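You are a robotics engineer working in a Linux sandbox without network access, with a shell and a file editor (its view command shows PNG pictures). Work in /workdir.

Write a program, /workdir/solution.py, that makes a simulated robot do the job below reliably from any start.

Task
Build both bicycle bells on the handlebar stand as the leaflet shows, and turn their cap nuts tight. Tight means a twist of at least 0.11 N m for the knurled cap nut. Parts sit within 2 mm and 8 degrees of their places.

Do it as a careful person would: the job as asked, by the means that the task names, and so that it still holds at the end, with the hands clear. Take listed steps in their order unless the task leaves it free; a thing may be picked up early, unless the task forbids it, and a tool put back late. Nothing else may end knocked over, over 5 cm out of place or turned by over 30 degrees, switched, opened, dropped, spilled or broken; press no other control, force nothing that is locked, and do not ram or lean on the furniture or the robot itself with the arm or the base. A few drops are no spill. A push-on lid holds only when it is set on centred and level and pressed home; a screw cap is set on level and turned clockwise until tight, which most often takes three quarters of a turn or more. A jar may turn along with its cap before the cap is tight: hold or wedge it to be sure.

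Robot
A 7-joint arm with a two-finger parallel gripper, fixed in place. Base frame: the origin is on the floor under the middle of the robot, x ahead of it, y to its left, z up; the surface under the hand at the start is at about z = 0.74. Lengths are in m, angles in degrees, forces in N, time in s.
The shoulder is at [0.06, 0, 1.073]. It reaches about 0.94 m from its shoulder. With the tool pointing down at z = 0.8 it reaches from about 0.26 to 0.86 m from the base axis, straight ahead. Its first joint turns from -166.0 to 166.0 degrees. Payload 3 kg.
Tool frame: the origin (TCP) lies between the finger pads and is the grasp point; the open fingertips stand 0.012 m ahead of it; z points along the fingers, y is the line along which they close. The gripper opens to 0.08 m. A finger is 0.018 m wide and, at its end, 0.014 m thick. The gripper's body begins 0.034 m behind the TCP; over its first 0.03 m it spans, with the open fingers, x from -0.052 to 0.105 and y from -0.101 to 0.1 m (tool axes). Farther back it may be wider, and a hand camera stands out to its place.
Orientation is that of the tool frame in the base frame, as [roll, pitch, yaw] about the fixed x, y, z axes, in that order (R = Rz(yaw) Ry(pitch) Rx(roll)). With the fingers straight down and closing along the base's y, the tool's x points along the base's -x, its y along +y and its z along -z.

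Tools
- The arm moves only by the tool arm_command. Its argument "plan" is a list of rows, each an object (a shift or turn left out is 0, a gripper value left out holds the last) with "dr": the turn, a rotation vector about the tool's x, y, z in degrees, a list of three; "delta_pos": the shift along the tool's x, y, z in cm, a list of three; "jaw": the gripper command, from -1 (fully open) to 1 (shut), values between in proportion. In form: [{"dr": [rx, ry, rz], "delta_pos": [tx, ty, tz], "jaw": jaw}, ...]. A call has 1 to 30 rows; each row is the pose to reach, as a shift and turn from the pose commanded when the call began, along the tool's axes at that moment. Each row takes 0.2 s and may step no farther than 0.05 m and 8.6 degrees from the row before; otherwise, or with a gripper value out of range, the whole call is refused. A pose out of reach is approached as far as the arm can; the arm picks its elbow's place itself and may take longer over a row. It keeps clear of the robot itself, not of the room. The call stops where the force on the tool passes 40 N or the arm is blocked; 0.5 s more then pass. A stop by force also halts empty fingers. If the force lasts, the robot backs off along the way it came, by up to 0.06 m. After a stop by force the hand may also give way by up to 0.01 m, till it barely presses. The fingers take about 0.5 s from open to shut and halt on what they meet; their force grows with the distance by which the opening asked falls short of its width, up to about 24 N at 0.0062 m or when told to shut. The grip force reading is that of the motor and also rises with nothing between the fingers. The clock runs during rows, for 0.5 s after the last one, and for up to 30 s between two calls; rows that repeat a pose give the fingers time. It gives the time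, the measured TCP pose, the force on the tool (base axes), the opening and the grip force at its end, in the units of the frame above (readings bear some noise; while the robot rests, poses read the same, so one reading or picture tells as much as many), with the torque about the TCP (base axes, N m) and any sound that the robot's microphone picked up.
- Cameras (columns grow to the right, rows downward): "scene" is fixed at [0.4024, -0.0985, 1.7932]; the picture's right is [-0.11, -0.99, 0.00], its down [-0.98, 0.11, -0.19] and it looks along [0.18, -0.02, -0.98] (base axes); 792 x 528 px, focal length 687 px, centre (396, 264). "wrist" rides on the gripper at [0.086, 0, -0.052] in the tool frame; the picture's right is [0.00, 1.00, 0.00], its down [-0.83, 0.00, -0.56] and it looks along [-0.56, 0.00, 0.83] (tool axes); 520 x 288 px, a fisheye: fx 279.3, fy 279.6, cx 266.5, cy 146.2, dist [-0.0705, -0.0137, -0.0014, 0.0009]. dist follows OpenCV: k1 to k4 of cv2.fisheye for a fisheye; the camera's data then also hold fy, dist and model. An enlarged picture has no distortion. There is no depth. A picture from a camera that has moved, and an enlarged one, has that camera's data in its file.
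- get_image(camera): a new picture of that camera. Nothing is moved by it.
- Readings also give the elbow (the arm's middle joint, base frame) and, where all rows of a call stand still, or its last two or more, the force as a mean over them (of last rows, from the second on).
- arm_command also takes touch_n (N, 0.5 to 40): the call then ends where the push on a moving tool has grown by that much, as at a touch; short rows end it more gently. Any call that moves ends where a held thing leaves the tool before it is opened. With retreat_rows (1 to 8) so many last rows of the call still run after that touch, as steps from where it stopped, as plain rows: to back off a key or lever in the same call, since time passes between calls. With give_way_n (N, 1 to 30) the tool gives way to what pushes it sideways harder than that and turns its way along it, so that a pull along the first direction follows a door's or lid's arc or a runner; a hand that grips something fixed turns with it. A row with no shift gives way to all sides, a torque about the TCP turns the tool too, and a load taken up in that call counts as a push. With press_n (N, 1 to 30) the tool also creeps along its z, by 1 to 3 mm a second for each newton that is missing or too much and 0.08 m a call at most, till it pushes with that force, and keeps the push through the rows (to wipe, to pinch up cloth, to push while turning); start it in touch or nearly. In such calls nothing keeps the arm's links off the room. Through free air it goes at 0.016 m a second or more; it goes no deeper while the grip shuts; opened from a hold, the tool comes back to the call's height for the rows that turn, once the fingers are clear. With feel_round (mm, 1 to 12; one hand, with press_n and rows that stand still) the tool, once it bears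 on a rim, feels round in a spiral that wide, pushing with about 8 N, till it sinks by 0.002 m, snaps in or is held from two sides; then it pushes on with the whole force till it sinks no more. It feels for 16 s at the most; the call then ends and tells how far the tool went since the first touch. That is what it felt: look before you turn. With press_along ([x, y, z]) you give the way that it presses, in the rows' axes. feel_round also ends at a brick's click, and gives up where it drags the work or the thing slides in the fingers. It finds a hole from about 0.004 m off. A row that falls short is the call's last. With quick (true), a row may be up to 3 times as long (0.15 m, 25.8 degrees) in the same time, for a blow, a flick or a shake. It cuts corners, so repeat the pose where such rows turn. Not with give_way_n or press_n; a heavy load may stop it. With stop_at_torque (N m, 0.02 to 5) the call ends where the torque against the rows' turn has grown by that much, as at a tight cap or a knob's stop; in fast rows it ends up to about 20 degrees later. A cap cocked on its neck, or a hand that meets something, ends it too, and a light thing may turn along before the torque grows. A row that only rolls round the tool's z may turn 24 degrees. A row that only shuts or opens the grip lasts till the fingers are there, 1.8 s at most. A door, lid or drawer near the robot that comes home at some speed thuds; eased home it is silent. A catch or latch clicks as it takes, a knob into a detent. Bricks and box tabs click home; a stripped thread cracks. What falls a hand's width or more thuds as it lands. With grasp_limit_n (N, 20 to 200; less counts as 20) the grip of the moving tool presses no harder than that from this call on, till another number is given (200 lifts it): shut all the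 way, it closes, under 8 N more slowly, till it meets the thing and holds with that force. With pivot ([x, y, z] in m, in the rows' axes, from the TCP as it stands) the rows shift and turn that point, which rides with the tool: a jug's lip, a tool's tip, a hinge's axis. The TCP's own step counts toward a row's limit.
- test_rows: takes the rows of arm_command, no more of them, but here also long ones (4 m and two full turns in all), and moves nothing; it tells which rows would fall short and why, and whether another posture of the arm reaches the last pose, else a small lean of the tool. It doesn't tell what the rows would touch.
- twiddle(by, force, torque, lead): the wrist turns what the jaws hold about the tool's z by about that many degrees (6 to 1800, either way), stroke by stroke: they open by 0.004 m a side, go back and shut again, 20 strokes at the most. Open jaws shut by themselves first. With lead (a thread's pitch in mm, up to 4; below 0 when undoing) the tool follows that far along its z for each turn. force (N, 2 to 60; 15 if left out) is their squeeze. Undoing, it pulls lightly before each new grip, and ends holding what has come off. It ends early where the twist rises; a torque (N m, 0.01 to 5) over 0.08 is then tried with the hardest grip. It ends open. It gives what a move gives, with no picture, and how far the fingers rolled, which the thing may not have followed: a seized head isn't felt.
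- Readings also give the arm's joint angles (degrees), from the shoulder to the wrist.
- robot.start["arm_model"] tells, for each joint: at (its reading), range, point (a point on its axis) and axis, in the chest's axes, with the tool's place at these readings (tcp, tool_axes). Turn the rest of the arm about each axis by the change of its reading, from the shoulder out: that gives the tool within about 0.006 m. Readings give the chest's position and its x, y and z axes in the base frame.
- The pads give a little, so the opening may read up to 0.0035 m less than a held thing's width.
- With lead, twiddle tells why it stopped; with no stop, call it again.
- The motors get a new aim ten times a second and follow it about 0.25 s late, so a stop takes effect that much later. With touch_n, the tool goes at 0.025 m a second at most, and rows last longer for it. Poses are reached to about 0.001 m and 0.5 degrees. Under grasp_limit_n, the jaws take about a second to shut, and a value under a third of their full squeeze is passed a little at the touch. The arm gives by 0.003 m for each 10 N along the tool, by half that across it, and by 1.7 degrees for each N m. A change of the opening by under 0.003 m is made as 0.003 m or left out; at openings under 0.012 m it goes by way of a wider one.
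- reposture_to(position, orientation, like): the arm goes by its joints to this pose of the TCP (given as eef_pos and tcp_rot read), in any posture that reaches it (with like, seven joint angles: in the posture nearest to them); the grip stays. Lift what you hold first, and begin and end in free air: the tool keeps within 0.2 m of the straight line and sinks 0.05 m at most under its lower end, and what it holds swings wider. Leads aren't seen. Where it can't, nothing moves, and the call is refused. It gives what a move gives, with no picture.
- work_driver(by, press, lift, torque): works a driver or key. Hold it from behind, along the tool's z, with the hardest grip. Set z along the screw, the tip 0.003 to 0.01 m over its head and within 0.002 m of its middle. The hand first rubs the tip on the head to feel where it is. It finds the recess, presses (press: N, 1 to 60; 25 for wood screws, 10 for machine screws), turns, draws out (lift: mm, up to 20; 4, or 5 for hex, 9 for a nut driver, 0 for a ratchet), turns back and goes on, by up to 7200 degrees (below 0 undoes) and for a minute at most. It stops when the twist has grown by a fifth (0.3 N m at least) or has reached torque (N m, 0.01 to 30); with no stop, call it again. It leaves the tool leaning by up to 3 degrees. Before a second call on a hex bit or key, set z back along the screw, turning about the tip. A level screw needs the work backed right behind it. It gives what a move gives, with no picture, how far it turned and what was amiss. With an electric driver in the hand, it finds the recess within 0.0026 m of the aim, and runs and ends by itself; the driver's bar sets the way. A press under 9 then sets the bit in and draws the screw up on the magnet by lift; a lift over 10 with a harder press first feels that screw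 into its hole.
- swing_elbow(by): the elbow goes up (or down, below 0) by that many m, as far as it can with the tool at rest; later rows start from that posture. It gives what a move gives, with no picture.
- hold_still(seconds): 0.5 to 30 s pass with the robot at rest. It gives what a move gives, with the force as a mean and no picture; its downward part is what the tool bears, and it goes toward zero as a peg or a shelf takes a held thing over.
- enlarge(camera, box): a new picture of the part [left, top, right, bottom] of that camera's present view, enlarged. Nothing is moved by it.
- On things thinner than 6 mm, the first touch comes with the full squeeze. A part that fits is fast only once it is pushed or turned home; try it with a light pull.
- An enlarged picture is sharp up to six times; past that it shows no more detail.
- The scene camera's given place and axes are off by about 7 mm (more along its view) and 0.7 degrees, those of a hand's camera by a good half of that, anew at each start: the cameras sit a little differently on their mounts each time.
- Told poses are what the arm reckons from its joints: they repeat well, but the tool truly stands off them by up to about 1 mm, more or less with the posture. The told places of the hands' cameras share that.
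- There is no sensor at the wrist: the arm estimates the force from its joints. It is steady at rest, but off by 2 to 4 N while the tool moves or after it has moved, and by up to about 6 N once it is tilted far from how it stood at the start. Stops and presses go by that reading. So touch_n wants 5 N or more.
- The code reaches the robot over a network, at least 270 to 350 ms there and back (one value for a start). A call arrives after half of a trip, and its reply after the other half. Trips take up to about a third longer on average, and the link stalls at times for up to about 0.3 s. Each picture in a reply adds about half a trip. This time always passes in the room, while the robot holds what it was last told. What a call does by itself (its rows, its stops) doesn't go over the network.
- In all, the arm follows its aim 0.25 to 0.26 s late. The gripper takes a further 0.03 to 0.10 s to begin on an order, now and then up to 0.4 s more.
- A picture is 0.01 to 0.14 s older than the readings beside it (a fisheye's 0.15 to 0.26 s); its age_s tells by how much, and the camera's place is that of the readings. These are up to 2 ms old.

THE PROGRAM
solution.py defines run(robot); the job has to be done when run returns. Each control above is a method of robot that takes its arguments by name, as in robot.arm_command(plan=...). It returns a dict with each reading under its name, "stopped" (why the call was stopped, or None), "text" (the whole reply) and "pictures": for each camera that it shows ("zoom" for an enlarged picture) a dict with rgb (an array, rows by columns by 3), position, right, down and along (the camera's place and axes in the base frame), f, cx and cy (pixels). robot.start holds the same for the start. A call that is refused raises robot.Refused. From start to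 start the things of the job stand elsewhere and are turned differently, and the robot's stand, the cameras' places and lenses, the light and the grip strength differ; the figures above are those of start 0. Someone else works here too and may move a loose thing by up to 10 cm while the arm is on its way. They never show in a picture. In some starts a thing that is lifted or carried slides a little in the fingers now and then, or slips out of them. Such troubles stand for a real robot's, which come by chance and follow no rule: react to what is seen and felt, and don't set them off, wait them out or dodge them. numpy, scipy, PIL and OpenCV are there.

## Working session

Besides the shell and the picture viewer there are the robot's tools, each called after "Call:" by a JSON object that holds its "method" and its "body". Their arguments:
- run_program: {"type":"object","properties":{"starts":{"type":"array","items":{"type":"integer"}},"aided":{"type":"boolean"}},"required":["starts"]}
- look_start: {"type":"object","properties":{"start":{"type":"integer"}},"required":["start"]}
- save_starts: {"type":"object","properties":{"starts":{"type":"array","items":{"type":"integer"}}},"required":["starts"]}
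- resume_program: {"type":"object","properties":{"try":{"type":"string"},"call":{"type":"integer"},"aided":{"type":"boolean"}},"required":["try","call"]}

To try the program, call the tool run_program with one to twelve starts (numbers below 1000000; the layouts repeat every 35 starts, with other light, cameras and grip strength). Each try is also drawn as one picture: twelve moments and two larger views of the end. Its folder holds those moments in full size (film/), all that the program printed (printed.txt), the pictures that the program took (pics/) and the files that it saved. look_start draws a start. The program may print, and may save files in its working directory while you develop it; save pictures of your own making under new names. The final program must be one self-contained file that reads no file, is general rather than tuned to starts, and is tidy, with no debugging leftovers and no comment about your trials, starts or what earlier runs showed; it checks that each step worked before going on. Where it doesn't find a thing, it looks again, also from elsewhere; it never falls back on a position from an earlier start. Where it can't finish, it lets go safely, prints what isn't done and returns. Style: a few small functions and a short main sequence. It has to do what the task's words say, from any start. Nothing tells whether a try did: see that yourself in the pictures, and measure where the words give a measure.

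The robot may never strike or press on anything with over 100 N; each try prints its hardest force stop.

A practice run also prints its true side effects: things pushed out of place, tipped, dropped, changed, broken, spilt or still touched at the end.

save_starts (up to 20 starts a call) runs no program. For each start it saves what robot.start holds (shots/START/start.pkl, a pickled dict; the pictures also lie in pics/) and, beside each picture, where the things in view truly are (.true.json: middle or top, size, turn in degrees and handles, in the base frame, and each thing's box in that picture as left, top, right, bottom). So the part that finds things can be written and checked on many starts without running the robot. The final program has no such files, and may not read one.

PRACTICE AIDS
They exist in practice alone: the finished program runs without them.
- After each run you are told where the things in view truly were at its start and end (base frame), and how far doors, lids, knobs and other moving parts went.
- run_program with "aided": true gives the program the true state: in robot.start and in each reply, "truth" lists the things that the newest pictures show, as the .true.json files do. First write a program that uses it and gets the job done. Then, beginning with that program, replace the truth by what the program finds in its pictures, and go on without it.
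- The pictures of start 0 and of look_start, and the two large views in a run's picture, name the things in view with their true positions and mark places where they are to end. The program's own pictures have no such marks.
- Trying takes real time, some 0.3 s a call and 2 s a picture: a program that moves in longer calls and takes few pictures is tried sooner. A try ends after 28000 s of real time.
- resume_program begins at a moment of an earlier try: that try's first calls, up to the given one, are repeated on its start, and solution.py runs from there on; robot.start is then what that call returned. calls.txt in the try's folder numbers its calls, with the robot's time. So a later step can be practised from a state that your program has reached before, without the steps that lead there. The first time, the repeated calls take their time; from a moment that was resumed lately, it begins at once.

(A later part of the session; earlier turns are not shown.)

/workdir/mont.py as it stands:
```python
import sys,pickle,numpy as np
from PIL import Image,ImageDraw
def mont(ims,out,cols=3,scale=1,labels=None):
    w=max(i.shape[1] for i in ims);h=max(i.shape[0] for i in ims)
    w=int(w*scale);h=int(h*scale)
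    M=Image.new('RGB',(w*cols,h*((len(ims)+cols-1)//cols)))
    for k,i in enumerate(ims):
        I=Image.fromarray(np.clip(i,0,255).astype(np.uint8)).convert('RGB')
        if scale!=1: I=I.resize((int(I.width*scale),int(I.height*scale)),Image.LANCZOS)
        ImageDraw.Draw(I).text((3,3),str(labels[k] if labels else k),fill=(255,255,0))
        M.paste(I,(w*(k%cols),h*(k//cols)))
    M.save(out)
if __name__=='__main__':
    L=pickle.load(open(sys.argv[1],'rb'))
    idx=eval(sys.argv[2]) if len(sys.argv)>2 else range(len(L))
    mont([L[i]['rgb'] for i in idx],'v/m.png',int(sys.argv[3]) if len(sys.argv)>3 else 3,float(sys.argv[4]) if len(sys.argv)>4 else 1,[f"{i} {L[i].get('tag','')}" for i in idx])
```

View /workdir/v/m.png

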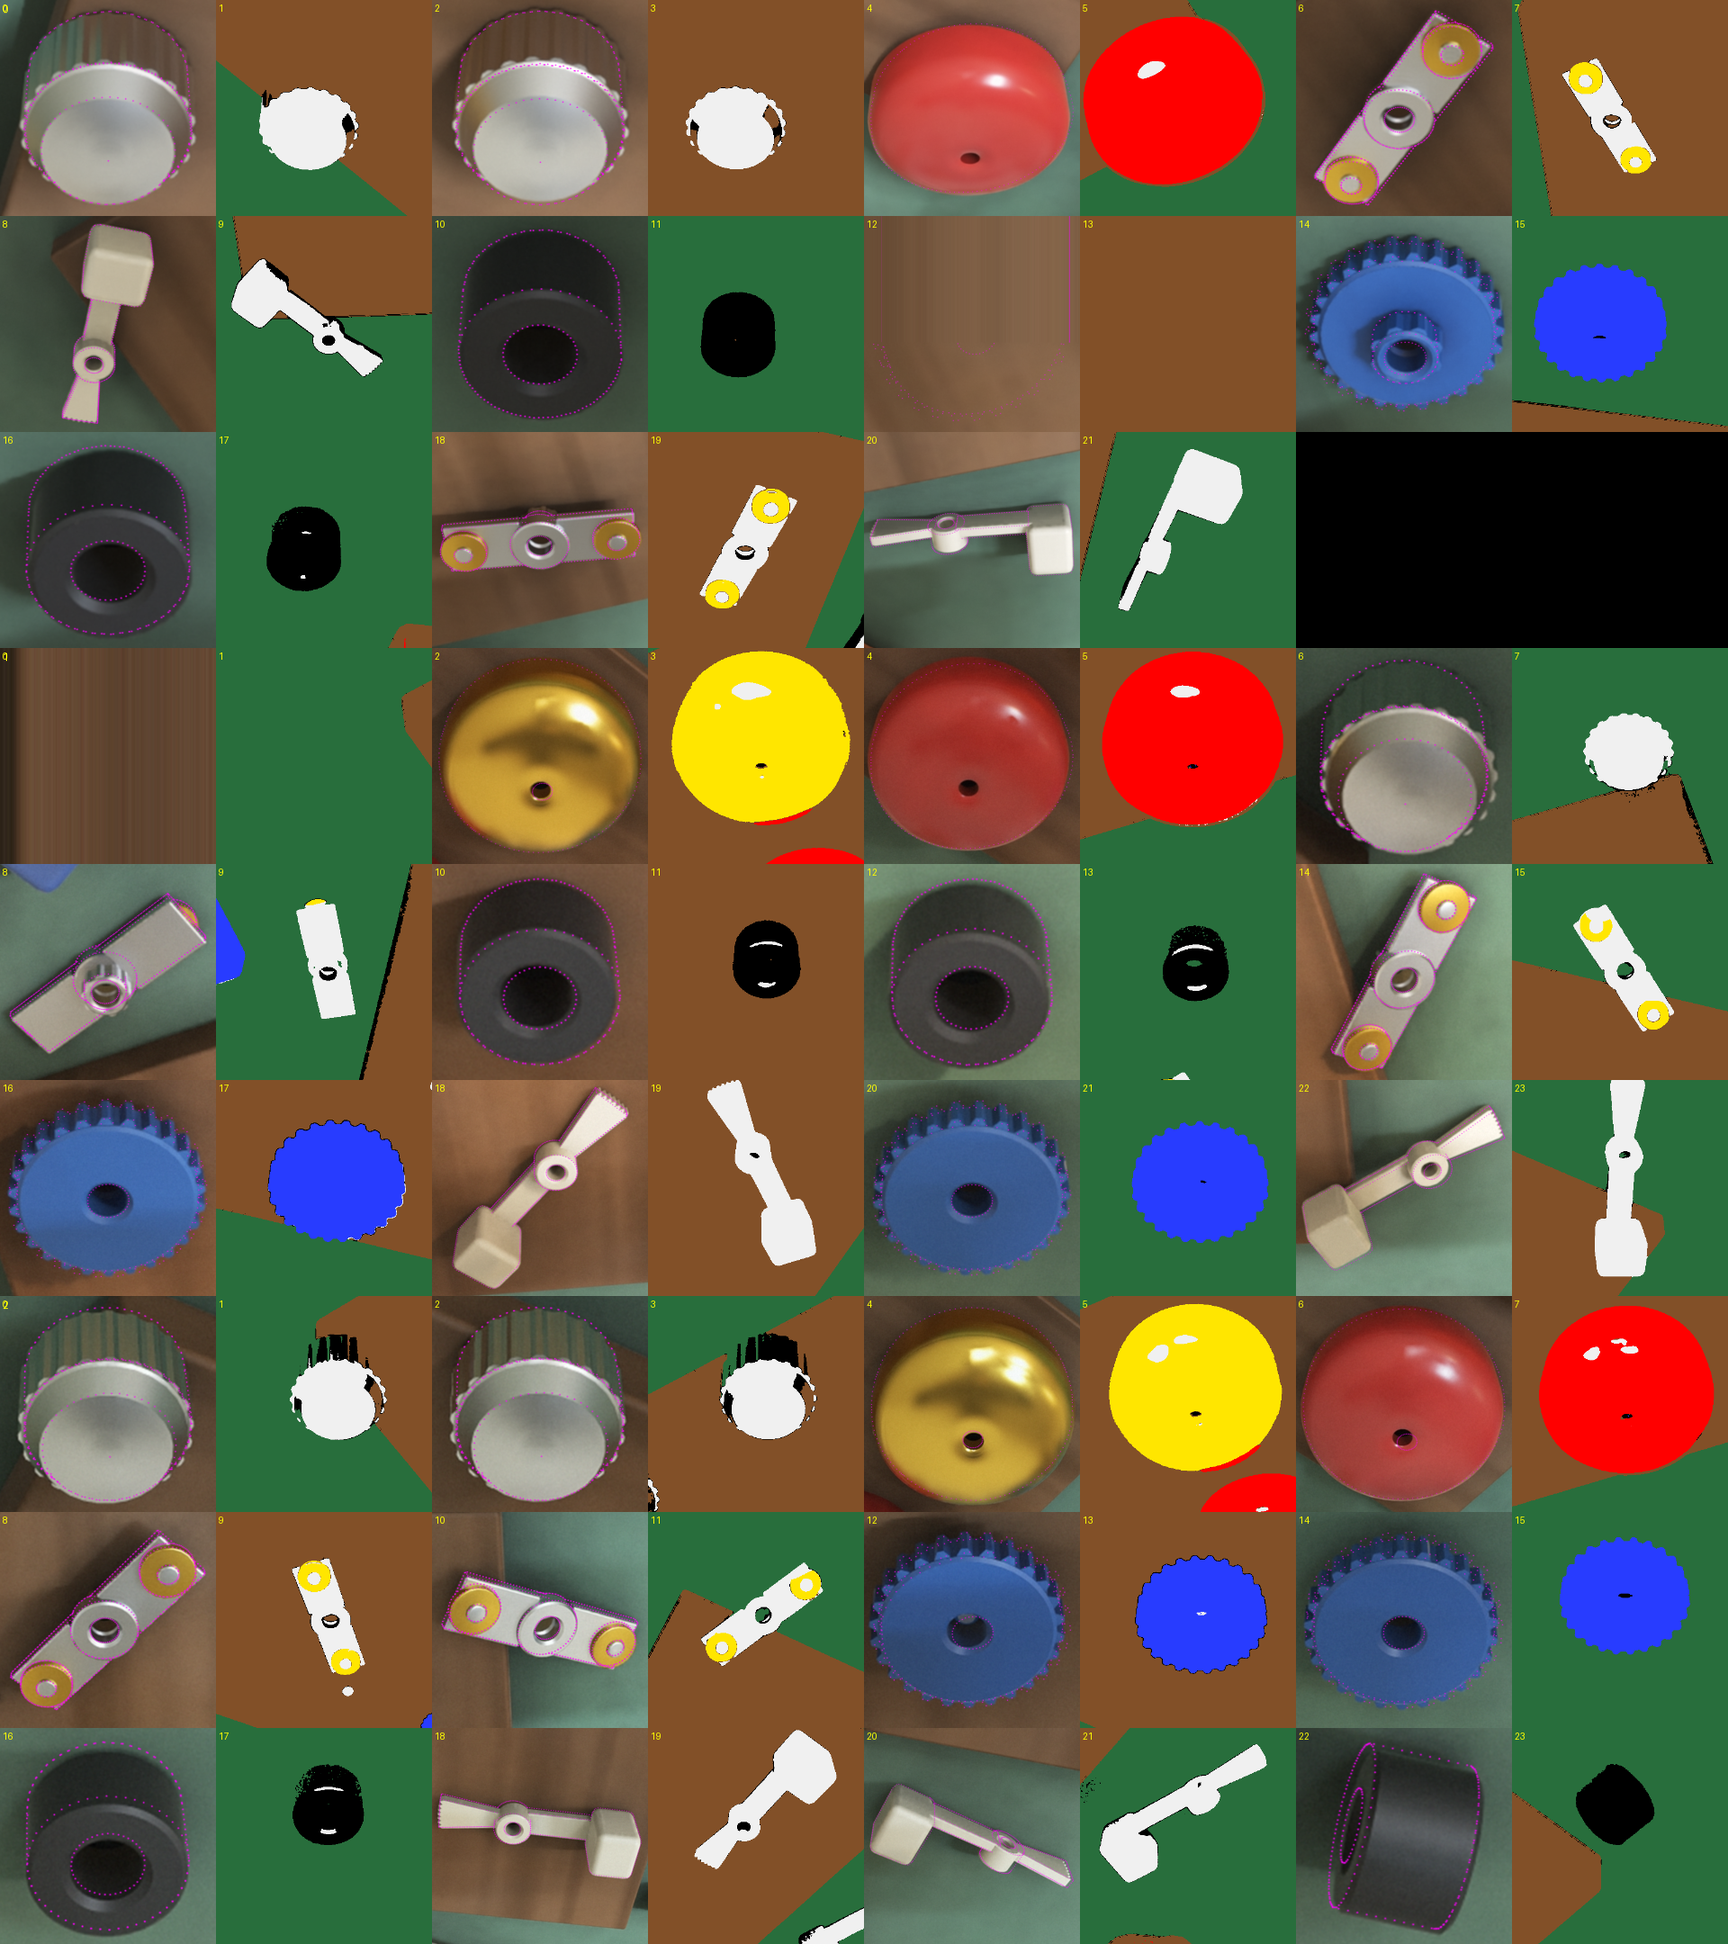

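```bash
cd /workdir; ls; wc -l src/*.py; cat dev.py
```

```text
H.pkl
base.py
dev.py
m_fing.py
m_parts.py
m_stand.py
mont.py
o1.txt
pics
poses0.pkl
poses25.pkl
poses5.pkl
runs
shape.py
shots
solution.py
src
stand.pkl
start0
summ.py
summ2.py
t_pose.py
tri.py
v
   67 src/a_geom.py
   76 src/b_solid.py
   84 src/c_parts.py
   67 src/d_fit.py
  145 src/e_see.py
  439 total
import glob,pickle,sys,time
for f in sorted(glob.glob('/workdir/src/[a-y]_*.py')): exec(compile(open(f).read(),f,'exec'))
from mont import mont
class OShot:
    def __init__(s,p,mount=np.eye(4)):
        s.rgb=p['rgb']; s.smooth=cv2.GaussianBlur(np.float32(p['rgb']),(0,0),.8); s.focal=p['f']; s.centre=np.array([p['cx'],p['cy']])-.5
        U,_,V=np.linalg.svd(np.array([p['right'],p['down'],p['along']]).T)
        s.told=pose(p['position'],U@V); s.camera=s.told@mount; s.tool=pose(p['tcp'][0],p['tcp'][1]); s.p=p; s.opening=p['grip']
def overlay(shot,items,k=1,crop=None):
    im=cv2.resize(np.ascontiguousarray(shot.rgb),None,fx=k,fy=k,interpolation=cv2.INTER_CUBIC)
    allp=[]
    for solids,T,bl in items:
        P,_=visible_edges(solids,T,bl); u=(pixels(shot,moved(T,P))+.5)*k-.5; allp.append(u)
        for q in u: cv2.circle(im,(int(q[0]*16),int(q[1]*16)),12,(255,0,255),-1,cv2.LINE_AA,4)
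    if crop:
        u=np.concatenate(allp); c=((u.min(0)+u.max(0))/2); h=int((u.max(0)-u.min(0)).max()/2+12*k)
        im=cv2.resize(cv2.getRectSubPix(im,(2*h,2*h),tuple(map(float,c))),(crop,crop),interpolation=cv2.INTER_AREA)
    return im
def load(n): return pickle.load(open(f'/workdir/runs/{n}/log.pkl','rb'))
np.set_printoptions(precision=3,suppress=True,linewidth=160)
def dress(s,table):
    s.fingers=fingers(s.opening); s.labels=paint_labels(s.smooth,table)
    for f in s.fingers: cv2.fillConvexPoly(s.labels,outline(s,f,inv(s.camera)@s.tool),UNSEEN,shift=4)
    return s
PAL=np.array([(40,110,60),(240,240,240),(0,0,0),(40,60,255),(255,0,0),(255,230,0),(0,255,255),(130,80,40),(150,0,150)],np.uint8)
KN={'thumb lever':LEVER,'bell gear':GEAR,'bell striker':STRIKER,'bell spacer':SPACER,'red bell dome':RED_DOME,'brass bell dome':BRASS_DOME,'knurled cap nut':NUT}
```

```bash
cd /workdir; cat src/a_geom.py src/b_solid.py src/c_parts.py
```

```text
"""Builds two bicycle bells on the handlebar stand.

The hand camera finds every part by fitting a model of it to pictures. A part that lies on its side or upside
down is first turned over on a free patch of the table; then it is set on its pin and looked at again.
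Poses are 4 x 4 matrices in metres; the models are written in millimetres.
"""
import copy
import itertools

import cv2
import numpy as np
from scipy import ndimage
from scipy.spatial import ConvexHull
from scipy.spatial.transform import Rotation

MM = 0.001
X, Y, Z = np.eye(3)
inv, norm = np.linalg.inv, np.linalg.norm


# ---------------------------------------------------------------- poses

def pose(position=(0, 0, 0), rotation=np.eye(3)):
    matrix = np.eye(4)
    matrix[:3, :3], matrix[:3, 3] = rotation, position
    return matrix


def shift(x=0.0, y=0.0, z=0.0):
    return pose((x, y, z))


def turn(axis, degrees):
    return pose(rotation=cv2.Rodrigues(np.radians(degrees) * np.asarray(axis, float))[0])


def nudge(step):
    """The pose of three shifts and a rotation vector."""
    return pose(step[:3], cv2.Rodrigues(np.array(step[3:6], float))[0])


def rotvec(matrix):
    return Rotation.from_matrix(matrix[:3, :3]).as_rotvec()


def moved(matrix, points):
    return np.asarray(points) @ matrix[:3, :3].T + matrix[:3, 3]


def angle(a, b):
    return np.degrees(np.arctan2(norm(np.cross(a, b)), np.dot(a, b)))


def swing(a, b):
    """The least turn that takes direction a to direction b."""
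    axis = np.cross(a, b)
    return turn(axis / norm(axis) if norm(axis) > 1e-9 else X, angle(a, b))


def tilt(matrix):
    return angle(matrix[:3, 2], Z)


def bearing(vector):
    return np.degrees(np.arctan2(vector[1], vector[0]))


# ---------------------------------------------------------------- models

GROUND, PALE, DARK, BLUE, RED, YELLOW, MIRROR = range(7)


class Solid:
    """A convex body: its corners, its faces as planes, its paint and points along its sharp edges."""

    def __init__(self, corners, paint, creases=(), spacing=0.7):
        self.corners, self.paint, self.spacing = np.array(corners, float) * MM, paint, spacing * MM
        self.planes = np.unique(ConvexHull(self.corners).equations.round(6), axis=0)
        self.creases = np.concatenate([np.zeros((0, 6))] + [along(np.array(line) * MM, self.spacing) for line in creases])


def along(line, spacing):
    """Evenly spaced points of a polyline, each followed by the line's direction there."""
    steps = np.diff(line, axis=0)
    lengths = norm(steps, axis=1) + 1e-12
    ends = np.cumsum(lengths)
    at = np.arange(spacing / 2, ends[-1], spacing)
    index = np.searchsorted(ends, at)
    direction = steps[index] / lengths[index, None]
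    return np.hstack([line[index + 1] - direction * (ends[index] - at)[:, None], direction])


def turned(profile, paint, at=(0, 0), sharp=True, spacing=0.7):
    """A round body from its (radius, height) profile."""
    turns = np.linspace(0, 2 * np.pi, 49 if profile[0][0] > 9 else 25)
    rings = [np.c_[at[0] + r * np.cos(turns), at[1] + r * np.sin(turns), z + 0 * turns] for r, z in profile]
    return Solid(np.concatenate(rings), paint, rings if sharp else (), spacing)


def hole(radius, z, at=(0, 0), paint=DARK):
    return turned([(radius, z - 0.02), (radius, z + 0.02)], paint, at, sharp=False, spacing=0.4)


def slab(outline, low, high, paint, spacing=0.7):
    rings = [[(x, y, z) for x, y in outline + outline[:1]] for z in (low, high)]
    return Solid(rings[0] + rings[1], paint, rings + [list(pair) for pair in zip(*rings)][1:], spacing)


def block(xs, ys, zs, paint, radius=0.0, spacing=0.7):
    """A box with rounded edges."""
    ball = np.array([v for v in itertools.product((-1, 0, 1), repeat=3) if any(v)], float)
    ball *= radius / norm(ball, axis=1)[:, None]
    inner = np.array(list(itertools.product(*[(low + radius, high - radius) for low, high in (xs, ys, zs)])))
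    return Solid((inner[:, None] + ball).reshape(-1, 3), paint, spacing=spacing)


def hidden(points, eye, solids):
    """Which points have one of the solids between them and the eye."""
    result = np.zeros(len(points), bool)
    for solid in solids:
        normals, offsets = solid.planes[:, :3], solid.planes[:, 3] + 0.08 * MM
        at_point, at_eye = points @ normals.T + offsets, normals @ eye + offsets
        open_to = np.flatnonzero(~((at_point > 0) & (at_eye > 0)).any(axis=1))
        at_point = at_point[open_to]
        crossing = at_point / (at_point - at_eye + 1e-15)
        enters = np.where(at_point > 0, crossing, 0).max(axis=1, initial=0)
        result[open_to] |= enters < np.where(at_eye > 0, crossing, 1).min(axis=1, initial=1)
    return result


def visible_edges(solids, to_camera, blockers=()):
    """Points and directions of the outlines and creases that a camera sees; blockers are (solids, their pose)."""
    found = []
    for solid in solids:
        seen = moved(to_camera, solid.corners)
        rim = cv2.convexHull(np.float32(1000 * seen[:, :2] / seen[:, 2:]), returnPoints=False)[:, 0]
        found += [along(solid.corners[np.r_[rim, rim[0]]], solid.spacing), solid.creases]
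    found, eye = np.concatenate(found), inv(to_camera)[:3, 3]
    for others, where in [*blockers, (solids, np.eye(4))]:
        found = found[~hidden(moved(inv(where), found[:, :3]), moved(inv(where), eye), others)]
    return found[:, :3], found[:, 3:]


class Kind:
    """A kind of part. Its z axis runs up through its hole, as it sits in the finished bell."""

    def __init__(self, name, solids, paints, length, turns=0):
        self.name, self.solids, self.paints, self.length, self.turns = name, solids, paints, length * MM, turns
        self.corners = np.concatenate([solid.corners for solid in solids])
        self.middle = (self.corners.min(axis=0) + self.corners.max(axis=0)) / 2
        self.size = np.ptp(self.corners, axis=0).max()


def toothed(radius, low, high, teeth, paint):
    """A gear wheel: a disc whose creases are the outlines of its teeth."""
    turns = (np.arange(teeth)[:, None] + (-0.33, -0.1, 0.1, 0.33)) * 2 * np.pi / teeth
    radii = radius + np.array([0, 0.95, 0.95, 0])
    outlines = np.stack([radii * np.cos(turns), radii * np.sin(turns), high + 0 * turns], axis=2)
    return Solid(turned([(radius, low), (radius, high)], paint).corners / MM, paint, [*outlines, *(outlines - (high - low) * Z)])


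def rectangle(x0, x1, half_width):
    return [(x0, -half_width), (x1, -half_width), (x1, half_width), (x0, half_width)]


def dome(name, paint):
    profile = [(29, 0), (29.2, 6), (28.5, 11), (26.2, 15), (22, 18), (17, 20), (11, 21.2), (3, 21.6)]
    return Kind(name, [turned(profile, paint, sharp=False, spacing=1.5), hole(2.7, 21.6)], [paint], 58)


LEVER = Kind("thumb lever", [
    block((-34.5, -22.2), (-7, 7), (0, 16), PALE, 1.9), slab(rectangle(-23, -3, 3.45), 0, 2.9, PALE),
    slab([(3, -2.1), (20.9, -4.8), (20.9, 4.8), (3, 2.1)], 0, 2.9, PALE),
    turned([(5.2, 0), (5.2, 6.8)], PALE), hole(2.3, 6.8), hole(2.3, 0)], [PALE], 56, turns=1)
GEAR = Kind("gear", [
    toothed(10.03, 4, 7.7, 27, BLUE), turned([(3.55, 0.2), (3.55, 4)], BLUE), hole(2.28, 7.7), hole(2.28, 0.2)], [BLUE], 22)
STRIKER = Kind("striker", [
    slab(rectangle(-21, 21, 6), 5, 6.8, PALE), turned([(4.2, 0.2), (4.2, 5)], MIRROR),
    turned([(6.5, 4.8), (6.5, 7.8)], PALE), hole(2.75, 7.8), hole(2.75, 0.2),
    *[turned([(r, 6.8), (r, top)], paint, (x, 0)) for x in (-17.05, 17.05) for r, top, paint in ((5.15, 8.3, YELLOW), (1.95, 9.2, PALE))]],
    [PALE, YELLOW], 45, turns=2)
SPACER = Kind("spacer", [turned([(6.03, 0.2), (6.03, 7.8)], DARK), hole(2.75, 7.8), hole(2.75, 0.2)], [DARK], 13)
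RED_DOME, BRASS_DOME = dome("red dome", RED), dome("brass dome", YELLOW)
NUT = Kind("cap nut", [
    turned([(7.7, 0), (7.7, 8.55)], MIRROR), turned([(7.6, 8.55), (6.04, 11.56), (0.1, 13)], PALE), hole(2.6, 0)], [PALE], 15)

# The stand's x axis runs along its bar; the levers point to -y. A bell's origin is the middle of its plate.
BELLS = [shift(x * MM, 0, 67.4 * MM) for x in (-55.05, 55.05)]
LEVER_SEAT = shift(0, -17.08 * MM) @ turn(Z, 56.7)
GEAR_SEAT = shift(14.66 * MM, 5.27 * MM)


def bell_base():
    def at(seat, x=0, y=0):
        return tuple(moved(seat, (x * MM, y * MM, 0))[:2] / MM)
    return [turned([(26.03, -2.9), (26.03, 0)], DARK, spacing=1),
            slab([at(LEVER_SEAT, *corner) for corner in rectangle(-20.8, -6, 7.9)], -2.9, 0, DARK),
            turned([(4, 0), (4, 3.8)], PALE), turned([(2.5, 0), (2.5, 33.6), (1.3, 35.6)], MIRROR),
            *[turned([(2, 0), (2, top - 0.8), (1.4, top)], MIRROR, at(seat)) for seat, top in ((LEVER_SEAT, 9.2), (GEAR_SEAT, 8.7))],
            *[turned([(1.5, 0), (1.5, 3.5)], DARK, at(LEVER_SEAT, -16, y)) for y in (-6.5, 6.5)]]


def placed(solids, where):
    """Copies of the solids at another pose."""
    copies = [copy.copy(solid) for solid in solids]
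    for solid in copies:
        solid.corners, solid.planes = moved(where, solid.corners), solid.planes @ inv(where)
        solid.creases = np.hstack([moved(where, solid.creases[:, :3]), solid.creases[:, 3:] @ where[:3, :3].T])
    return copies


BELL_BASE = bell_base()
STAND = [block((-110, 110), (-45, 45), (0, 15.5), BLUE, 2, spacing=3),
         *[block((x - 6, x + 6), (-15, 15), (10, 66), BLUE, 2, spacing=3) for x in (-99.2, 99.2)],
         *placed([turned([(11, -115), (11, 115)], MIRROR, spacing=30)], shift(z=50 * MM) @ turn(Y, 90))]


def fingers(opening):
    """Both fingers in the tool's axes: the pad, the steel behind it and the shank."""
    def piece(paint, side, *sections):
        corners = [(x, side * (opening / MM / 2 + y), z) for half, z, *ys in sections for y in ys for x in (-half, half)]
        return Solid(corners, paint)
    return [piece(paint, side, *sections) for side in (-1, 1) for paint, *sections in (
        (DARK, (9.07, 10.85, 0.2, 9.46), (9.07, -4.5, 0.2, 9.5)), (PALE, (9.07, 10.85, 9.46, 14.25), (9.07, -4.5, 9.5, 14.5)),
        (PALE, (9.07, -4.5, 8.3, 15.5), (10.5, -25, 15, 29)))]
```

```bash
cd /workdir; cat src/d_fit.py src/e_see.py; cat base.py; cat solution.py
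```

```text
# ---------------------------------------------------------------- fitting models to pictures

def pixels(shot, points):
    """Where points, given in the camera's axes, fall in its picture."""
    return shot.focal * points[..., :2] / np.maximum(points[..., 2:], 1e-3) + shot.centre


def edge_profiles(shot, to_camera, points, directions, reach):
    """For model edge points: pixels, normals and the picture's relative contrast along each normal."""
    at = pixels(shot, moved(to_camera, points))
    tangent = pixels(shot, moved(to_camera, points + directions * 0.1 * MM)) - at
    tangent /= norm(tangent, axis=1)[:, None] + 1e-12
    normal = tangent @ [[0, 1], [-1, 0]]
    steps = np.arange(-reach - 1, reach + 2)[None, :, None]
    lines = [np.float32(at[:, None] + steps * normal[:, None] + side * tangent[:, None]) for side in (-2, 0, 2)]
    colour = sum(cv2.remap(shot.smooth, line, None, cv2.INTER_LINEAR, borderMode=cv2.BORDER_REPLICATE) for line in lines) / 3
    brightness = ndimage.uniform_filter1d(colour.mean(axis=2), 9, axis=1)[:, 1:-1]
    contrast = norm(colour[:, 2:] - colour[:, :-2], axis=2)
    contrast[((at < 3) | (at > np.array(shot.smooth.shape[1::-1]) - 4)).any(axis=1)] = 0
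    return at, normal, contrast, contrast / (brightness + 30)


def match_edges(shot, solids, to_camera, blockers, reach):
    """Pairs the model's edge points with the picture's edges up to reach (m) away: points, pixels, normals, weights."""
    points, directions = visible_edges(solids, to_camera, blockers)
    if not len(points):
        return points, np.zeros((0, 2)), np.zeros((0, 2)), np.zeros(0)
    reach = int(max(3, reach * shot.focal / max(moved(to_camera, points)[:, 2].mean(), 0.02)))
    at, normal, contrast, relative = edge_profiles(shot, to_camera, points, directions, reach)
    clarity = (relative ** 2 / (relative ** 2 + 0.12 ** 2))[:, 1:-1]
    peaks = (contrast[:, 1:-1] > contrast[:, :-2]) & (contrast[:, 1:-1] >= contrast[:, 2:])
    best = (peaks * clarity * np.exp(-(np.arange(1 - reach, reach) / reach) ** 2)).argmax(axis=1)
    rows = np.arange(len(at))
    before, top, after = (contrast[rows, best + k] for k in range(3))
    offset = best + 1 - reach + np.clip(0.5 * (before - after) / np.minimum(before - 2 * top + after, -1e-6), -1, 1)
    return points, at + offset[:, None] * normal, normal, (peaks * clarity)[rows, best]


def fit(scenes, place, spread, reaches):
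    """Adjusts parameters until the models' edges lie on the pictures' edges.

    scenes holds (shot, solids, blockers); place(parameters) gives each scene's model-to-camera pose; spread is how
    far from zero each parameter is expected. Returns the parameters and the share of edges that the pictures show.
    """
    x, spread = np.zeros(len(spread)), np.array(spread, float)
    for reach in reaches:
        pairs = [match_edges(shot, solids, to_camera, blockers, reach * MM)
                 for (shot, solids, blockers), to_camera in zip(scenes, place(x))]
        clarity = np.concatenate([pair[3] for pair in pairs])

        def misses(values):
            gaps = []
            for (shot, _, _), to_camera, (points, at, normal, _) in zip(scenes, place(values), pairs):
                seen = moved(to_camera, points)
                gaps.append(((pixels(shot, seen) - at) * normal).sum(axis=1) * seen[:, 2] / shot.focal / MM)
            return np.concatenate(gaps)

        slopes = np.stack([misses(x + step) - misses(x) for step in np.eye(len(x)) * 1e-6], axis=1) / 1e-6
        miss, step, scale = misses(x), np.zeros(len(x)), 0.3 * reach
        for _ in range(4):
            weight = clarity / (1 + ((miss + slopes @ step) / scale) ** 2) ** 2 / (3 * scale) ** 2
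            normal_matrix = slopes.T * weight @ slopes + np.diag(spread ** -2)
            step = -np.linalg.solve(normal_matrix, slopes.T * weight @ miss + x / spread ** 2)
        x = x + step
    return x, (clarity * np.exp(-(misses(x) / 0.25) ** 2)).sum() / max(len(clarity), 1)


# ---------------------------------------------------------------- colours

TABLE, WOOD, UNSEEN = GROUND, 7, 8


def colour_features(image):
    """Redness, blueness and brightness, all logarithmic."""
    logs = np.log(image + 4)
    return logs[..., 0] - logs[..., 1], logs[..., 2] - logs[..., 1], logs.mean(axis=2)


def table_colour(image):
    red, blue, bright = colour_features(image)
    green = (red < -0.1) & (blue < 0.05)
    return np.array([np.median(feature[green]) for feature in (red, blue, bright)]) if green.mean() > 0.1 else None


def paint_labels(image, table):
    """Sorts the pixels by paint; the table's colour sets the white balance."""
    red, blue, bright = colour_features(image)
    red, blue = red - (table[0] + 0.245), blue - (table[1] + 0.12)
    labels = np.where(bright > table[2] - 0.15, PALE, DARK).astype(np.uint8)
    labels[red < -0.12] = TABLE
    labels[(red > 0.14) & (blue < -0.1)] = WOOD
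    labels[blue > 0.14] = BLUE
    labels[red > 0.58] = RED
    labels[(blue < -0.6) & (red < -0.75 * blue)] = YELLOW
    near = [cv2.dilate(np.uint8(labels == paint), np.ones((5, 5))) > 0 for paint in (TABLE, WOOD)]
    labels[near[0] & near[1] & (labels == np.clip(labels, PALE, DARK)) & (blue < -0.08) & (bright < table[2] + 0.3)] = WOOD
    return labels


def outline(shot, solid, to_camera, scale=1.0, origin=(0, 0)):
    """A solid's outline in a picture, in sixteenths of a pixel."""
    points = (pixels(shot, moved(to_camera, solid.corners)) - origin) * scale
    return cv2.convexHull(np.int32(np.clip(points, -1e5, 1e5) * 16))


def painted(shot, solids, to_camera, scale, origin, size):
    """A small drawing of the solids' paints."""
    canvas, eye = np.zeros((size, size), np.uint8), inv(to_camera)[:3, 3]
    for solid in sorted(solids, key=lambda s: s.corners[:, 2].max() if eye[2] > 0 else -s.corners[:, 2].min()):
        if np.ptp(solid.corners[:, 2]) > 0.1 * MM or (eye[2] > solid.corners[0, 2]) == (solid.corners[0, 2] > MM):
            cv2.fillConvexPoly(canvas, outline(shot, solid, to_camera, scale, origin), solid.paint, shift=4)
    return canvas


def paint_gains(labels, paint):
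    """How much each pixel speaks for or against a surface of this paint."""
    gains = np.full(UNSEEN + 1, -0.4, np.float32)
    gains[[TABLE, WOOD]], gains[UNSEEN], gains[paint] = -0.7, 0, 1
    if paint == MIRROR:
        gains[:], gains[[PALE, DARK]] = -0.05, 0.5
    elif paint != PALE:
        gains[PALE] = 0
    if paint in (PALE, BLUE):
        gains[DARK] = 0.1
    if paint == YELLOW:
        gains[[WOOD, RED]] = -0.25, 0
    return gains[labels]


def orientations(kind):
    """Ways in which a part may lie."""
    if kind.turns:
        return [turn(Z, yaw) @ turn(Y, pitch) @ turn(X, roll) for yaw in range(0, 360 // kind.turns, 12)
                for roll in (0, 35, -35, 75, -75, 100, -100, 180) for pitch in ((0, 17, -17) if abs(roll) < 40 else (0,))]
    leans = {GEAR: (16, 33, 60, 90, 120, 150), SPACER: (30, 60, 90), NUT: (25, 60, 90, 125, 160)}.get(kind, (10, 20, 35))
    return [np.eye(4), turn(X, 180)] + [turn(Z, yaw) @ turn(X, lean) for lean in leans for yaw in range(0, 360, 20)]


def nearest_point(shots, spots, guess):
    """The point that the shots show at these pixels; along a single ray it stays near the guess."""
    matrix, vector = np.eye(3) * 1e-4, guess * 1e-4
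    for shot, spot in zip(shots, spots):
        ray = shot.camera[:3, :3] @ np.r_[(spot - shot.centre) / shot.focal, 1]
        across = np.eye(3) - np.outer(ray, ray) / ray.dot(ray)
        matrix, vector = matrix + across, vector + across @ shot.camera[:3, 3]
    return np.linalg.solve(matrix, vector)


def paint_search(kind, shots, guess, turns, slack):
    """For each orientation, the place within slack of the guess where the paints agree best: (score, pose), best first."""
    paints, size, windows = sorted({solid.paint for solid in kind.solids}), 56, []
    for shot in shots:
        seen = moved(inv(shot.camera), guess)
        scale = 42 * seen[2] / (kind.size * shot.focal)
        margin = int(42 * slack / kind.size) + 1
        origin = pixels(shot, seen) - size / 2 / scale
        warp = np.c_[np.eye(2) * scale, margin - origin * scale]
        gains = [cv2.warpAffine(cv2.GaussianBlur(paint_gains(shot.labels, paint), (0, 0), 0.4 / scale), warp,
                                (size + 2 * margin,) * 2) for paint in paints]
        windows.append((shot, scale, origin, margin, np.dstack(gains)))
    found = []
    for rotation in turns:
        where, score, spots = shift(*guess) @ rotation @ shift(*-kind.middle), 0, []
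        for shot, scale, origin, margin, gains in windows:
            drawing = painted(shot, kind.solids, inv(shot.camera) @ where, scale, origin, size)
            _, best, _, corner = cv2.minMaxLoc(cv2.matchTemplate(gains, np.float32(drawing[..., None] == paints), cv2.TM_CCORR))
            score += best / len(shots)
            spots.append(origin + (size / 2 + np.array(corner) - margin) / scale)
        found.append((score, shift(*nearest_point(shots, spots, guess) - guess) @ where))
    return sorted(found, key=lambda item: -item[0])


def paint_agreement(kind, shot, where):
    """From about 1 for the right part in the right pose down to 0; its paint spilling over the outline counts against."""
    size, to_camera = shot.labels.shape[0], inv(shot.camera) @ where
    drawing = painted(shot, kind.solids, to_camera, 1, (0, 0), size)
    gains = sum(paint_gains(shot.labels[drawing == paint], paint).sum() for paint in {s.paint for s in kind.solids})
    reach = int(2.5 * MM * shot.focal / max(moved(to_camera, kind.middle)[2], 0.05))
    around = (cv2.dilate(drawing, np.ones((2 * reach + 1,) * 2)) > 0) & (drawing == 0)
    area = ((drawing > 0) & (drawing != MIRROR) & (shot.labels != UNSEEN)).sum() + 0.3 * (drawing == MIRROR).sum()
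    return (gains - np.isin(shot.labels[around], kind.paints).sum()) / (area + 50)


def refine(kind, shots, where, reaches, spread=(3, 3, 3, 10, 10, 10), blockers=()):
    """Fits a part's pose to the edges; spread is in mm and degrees. Returns the pose and the share of edges seen."""
    where, back = where @ shift(*kind.middle), shift(*-kind.middle)
    scenes = [(shot, kind.solids, [(solids, inv(where @ back) @ at) for solids, at in [(shot.fingers, shot.tool), *blockers]])
              for shot in shots]
    cameras = [inv(shot.camera) @ where for shot in shots]
    x, share = fit(scenes, lambda x: [camera @ nudge(x) @ back for camera in cameras],
                   np.r_[np.array(spread[:3]) * MM, np.radians(spread[3:])], reaches)
    return where @ nudge(x) @ back, share


def find_pose(kind, shots, guess):
    """The pose of a part that lies near the guess, and how well the pictures bear it out."""
    guess = moved(paint_search(kind, shots, guess, orientations(kind)[::5], 0.025)[0][1], kind.middle)
    distinct = []
    for _, where in paint_search(kind, shots, guess, orientations(kind), 0.004 + kind.size / 5):
        axes = slice(0 if kind.turns == 1 else 2, 3)
        if len(distinct) < 8 and all(norm((where - other)[:3, axes]) > 0.45 for other in distinct):
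            distinct.append(where)
    results = []
    for where in distinct:
        where, share = refine(kind, shots, where, (2, 2, 1.5, 1, 0.7, 0.5))
        results.append((share, np.mean([paint_agreement(kind, shot, where) for shot in shots]), where))
    share, agreement, where = max(results, key=lambda result: result[0] + result[1])
    trials = [where @ turn(Z, yaw) for yaw in ((0, 4.4, 8.9) if kind is GEAR else (0,))]
    where, share = max((refine(kind, shots, trial, (1, 0.7, 0.5, 0.4, 0.3)) for trial in trials), key=lambda result: result[1])
    return where, share, agreement


import numpy as np, pickle, time
from scipy.spatial.transform import Rotation as Rot
def rv(v): return Rot.from_rotvec(v).as_matrix()
def Rz(a): return rv([0,0,np.radians(a)])
def Ry(a): return rv([0,np.radians(a),0])
def Rx(a): return rv([np.radians(a),0,0])
DOWN=np.diag([-1.,1,-1])
class Arm:
    def __init__(s,robot):
        s.r=robot; s.last=robot.start; s.p,s.R=s.meas(); s.jaw=-1; s.log=[]
    def meas(s):
        return np.array(s.last['eef_pos']),Rot.from_euler('xyz',s.last['tcp_rot'],degrees=True).as_matrix()
    def go(s,p,R,jaw=None,step=.04,hold=0,**kw):
        p=np.array(p,float)
        if jaw is not None: s.jaw=jaw
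        while True:
            d=s.R.T@(p-s.p); w=Rot.from_matrix(s.R.T@R).as_rotvec()
            n=max(1,int(np.ceil(max(np.linalg.norm(d)/step,np.degrees(np.linalg.norm(w))/8))))
            m=min(n,30-hold)
            rows=[dict(dr=list(np.degrees(w)*min(k,m)/n),delta_pos=list(d*100*min(k,m)/n),jaw=s.jaw) for k in range(1,m+1+hold)]
            s.last=s.r.arm_command(plan=rows,**kw)
            if s.last['stopped']:
                s.p,s.R=s.meas(); return s.last
            s.p=s.p+s.R@d*m/n; s.R=s.R@rv(w*m/n)
            if m==n: return s.last
    def zoom(s,c,k,tag=''):
        w,h=520/k,288/k
        x=min(max(c[0]-w/2,0),520-w); y=min(max(c[1]-h/2,0),288-h)
        r=s.r.enlarge(camera='wrist',box=[x,y,x+w,y+h])
        p=dict(r['pictures']['zoom']); p['tcp']=s.meas(); p['tag']=tag; p['q']=s.last.get('joint angles'); p['grip']=s.last['grip_width']; p['box']=[x,y,x+w,y+h]
        s.log.append(p); return p
    def pix(s,X):
        p,R=s.meas(); x=R.T@(np.array(X)-p)-[.086,0,-.052]
        c=np.array([[0,1,0],[-.828,0,-.561],[-.561,0,.828]])@x
        r=np.hypot(c[0],c[1]); t=np.arctan2(r,c[2]); t*=1-.0705*t*t-.0137*t**4
        return np.array([266.5,146.2])+279.3*t*c[:2]/max(r,1e-9)
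    def save(s,name='log.pkl'): pickle.dump(s.log,open(name,'wb'))
import numpy as np, pickle, time
from scipy.spatial.transform import Rotation as Rot
def rv(v): return Rot.from_rotvec(v).as_matrix()
def Rz(a): return rv([0,0,np.radians(a)])
def Ry(a): return rv([0,np.radians(a),0])
def Rx(a): return rv([np.radians(a),0,0])
DOWN=np.diag([-1.,1,-1])
class Arm:
    def __init__(s,robot):
        s.r=robot; s.last=robot.start; s.p,s.R=s.meas(); s.jaw=-1; s.log=[]
    def meas(s):
        return np.array(s.last['eef_pos']),Rot.from_euler('xyz',s.last['tcp_rot'],degrees=True).as_matrix()
    def go(s,p,R,jaw=None,step=.04,hold=0,**kw):
        p=np.array(p,float)
        if jaw is not None: s.jaw=jaw
        while True:
            d=s.R.T@(p-s.p); w=Rot.from_matrix(s.R.T@R).as_rotvec()
            n=max(1,int(np.ceil(max(np.linalg.norm(d)/step,np.degrees(np.linalg.norm(w))/8))))
            m=min(n,30-hold)
            rows=[dict(dr=list(np.degrees(w)*min(k,m)/n),delta_pos=list(d*100*min(k,m)/n),jaw=s.jaw) for k in range(1,m+1+hold)]
            s.last=s.r.arm_command(plan=rows,**kw)
            if s.last['stopped']:
                s.p,s.R=s.meas(); return s.last
            s.p=s.p+s.R@d*m/n; s.R=s.R@rv(w*m/n)
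            if m==n: return s.last
    def zoom(s,c,k,tag=''):
        w,h=520/k,288/k
        x=min(max(c[0]-w/2,0),520-w); y=min(max(c[1]-h/2,0),288-h)
        r=s.r.enlarge(camera='wrist',box=[x,y,x+w,y+h])
        p=dict(r['pictures']['zoom']); p['tcp']=s.meas(); p['tag']=tag; p['q']=s.last.get('joint angles'); p['grip']=s.last['grip_width']; p['box']=[x,y,x+w,y+h]
        s.log.append(p); return p
    def pix(s,X):
        p,R=s.meas(); x=R.T@(np.array(X)-p)-[.086,0,-.052]
        c=np.array([[0,1,0],[-.828,0,-.561],[-.561,0,.828]])@x
        r=np.hypot(c[0],c[1]); t=np.arctan2(r,c[2]); t*=1-.0705*t*t-.0137*t**4
        return np.array([266.5,146.2])+279.3*t*c[:2]/max(r,1e-9)
    def save(s,name='log.pkl'): pickle.dump(s.log,open(name,'wb'))
def run(robot):
    a=Arm(robot)
    p=a.p.copy(); a.go([.5,.1,1.0],DOWN)
    T=robot.get_image(camera='scene')['truth']
    S=[t for t in T if t['name']=='bell stand'][0]
    c=np.array(S['centre']); az=np.degrees(np.arctan2(c[1],c[0]-.06))
    a.go([c[0]-.15,c[1],.95],Rz(az)@DOWN)
    for j,k in ((-1,1.8),(0,3),(.5,4),(1,5)):
        a.go(a.p,a.R,jaw=j,hold=3); a.zoom(a.pix(a.p),k,'fing')
    a.jaw=-1
    for b in (-1,1):
        B=c+Rz(S['yaw'])@[b*.055,0,.03]
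        for y in (-80,-30,30,80):
            a.go(B+[0,0,.075],Rz(az+y)@DOWN,hold=1); a.zoom(a.pix(B),3.5,'bell')
        R=Rz(az)@DOWN
        a.go(B+[0,0,.075]+R@[-.075,0,0],R,hold=1); a.zoom(a.pix(B),3.5,'bell')
    for y in (-80,0,80):
        a.go(c+[0,0,.17],Rz(az+y)@DOWN,hold=1); a.zoom(a.pix(c),2,'stand')
    for t in sorted(T,key=lambda t:np.arctan2(t['centre'][1],t['centre'][0])):
        if 'size' not in t or t['size'][0]>.1: continue
        X=np.array(t['centre']); az=np.degrees(np.arctan2(X[1],X[0]-.06))
        if np.hypot(X[0]-.06,X[1])>.79: continue
        k=6 if t['size'][0]<.03 else 3.5
        a.go([*a.p[:2],.92],a.R); a.go([*X[:2],.92],Rz(az)@DOWN)
        h=.065 if np.linalg.norm(X-c)>.25 else .085
        for y in (-60,0,60):
            a.go(X+[0,0,h],Rz(az+y)@DOWN,hold=1); a.zoom(a.pix(X),k,t['name']+' %s'%t['tilt'])['truth']=t
        R=Rz(az+60)@DOWN
        a.go(X+[0,0,h]+R@[-.06,0,0],R,hold=1); a.zoom(a.pix(X),k,t['name'])['truth']=t
    a.log[0]['all']=T
    a.save()
```

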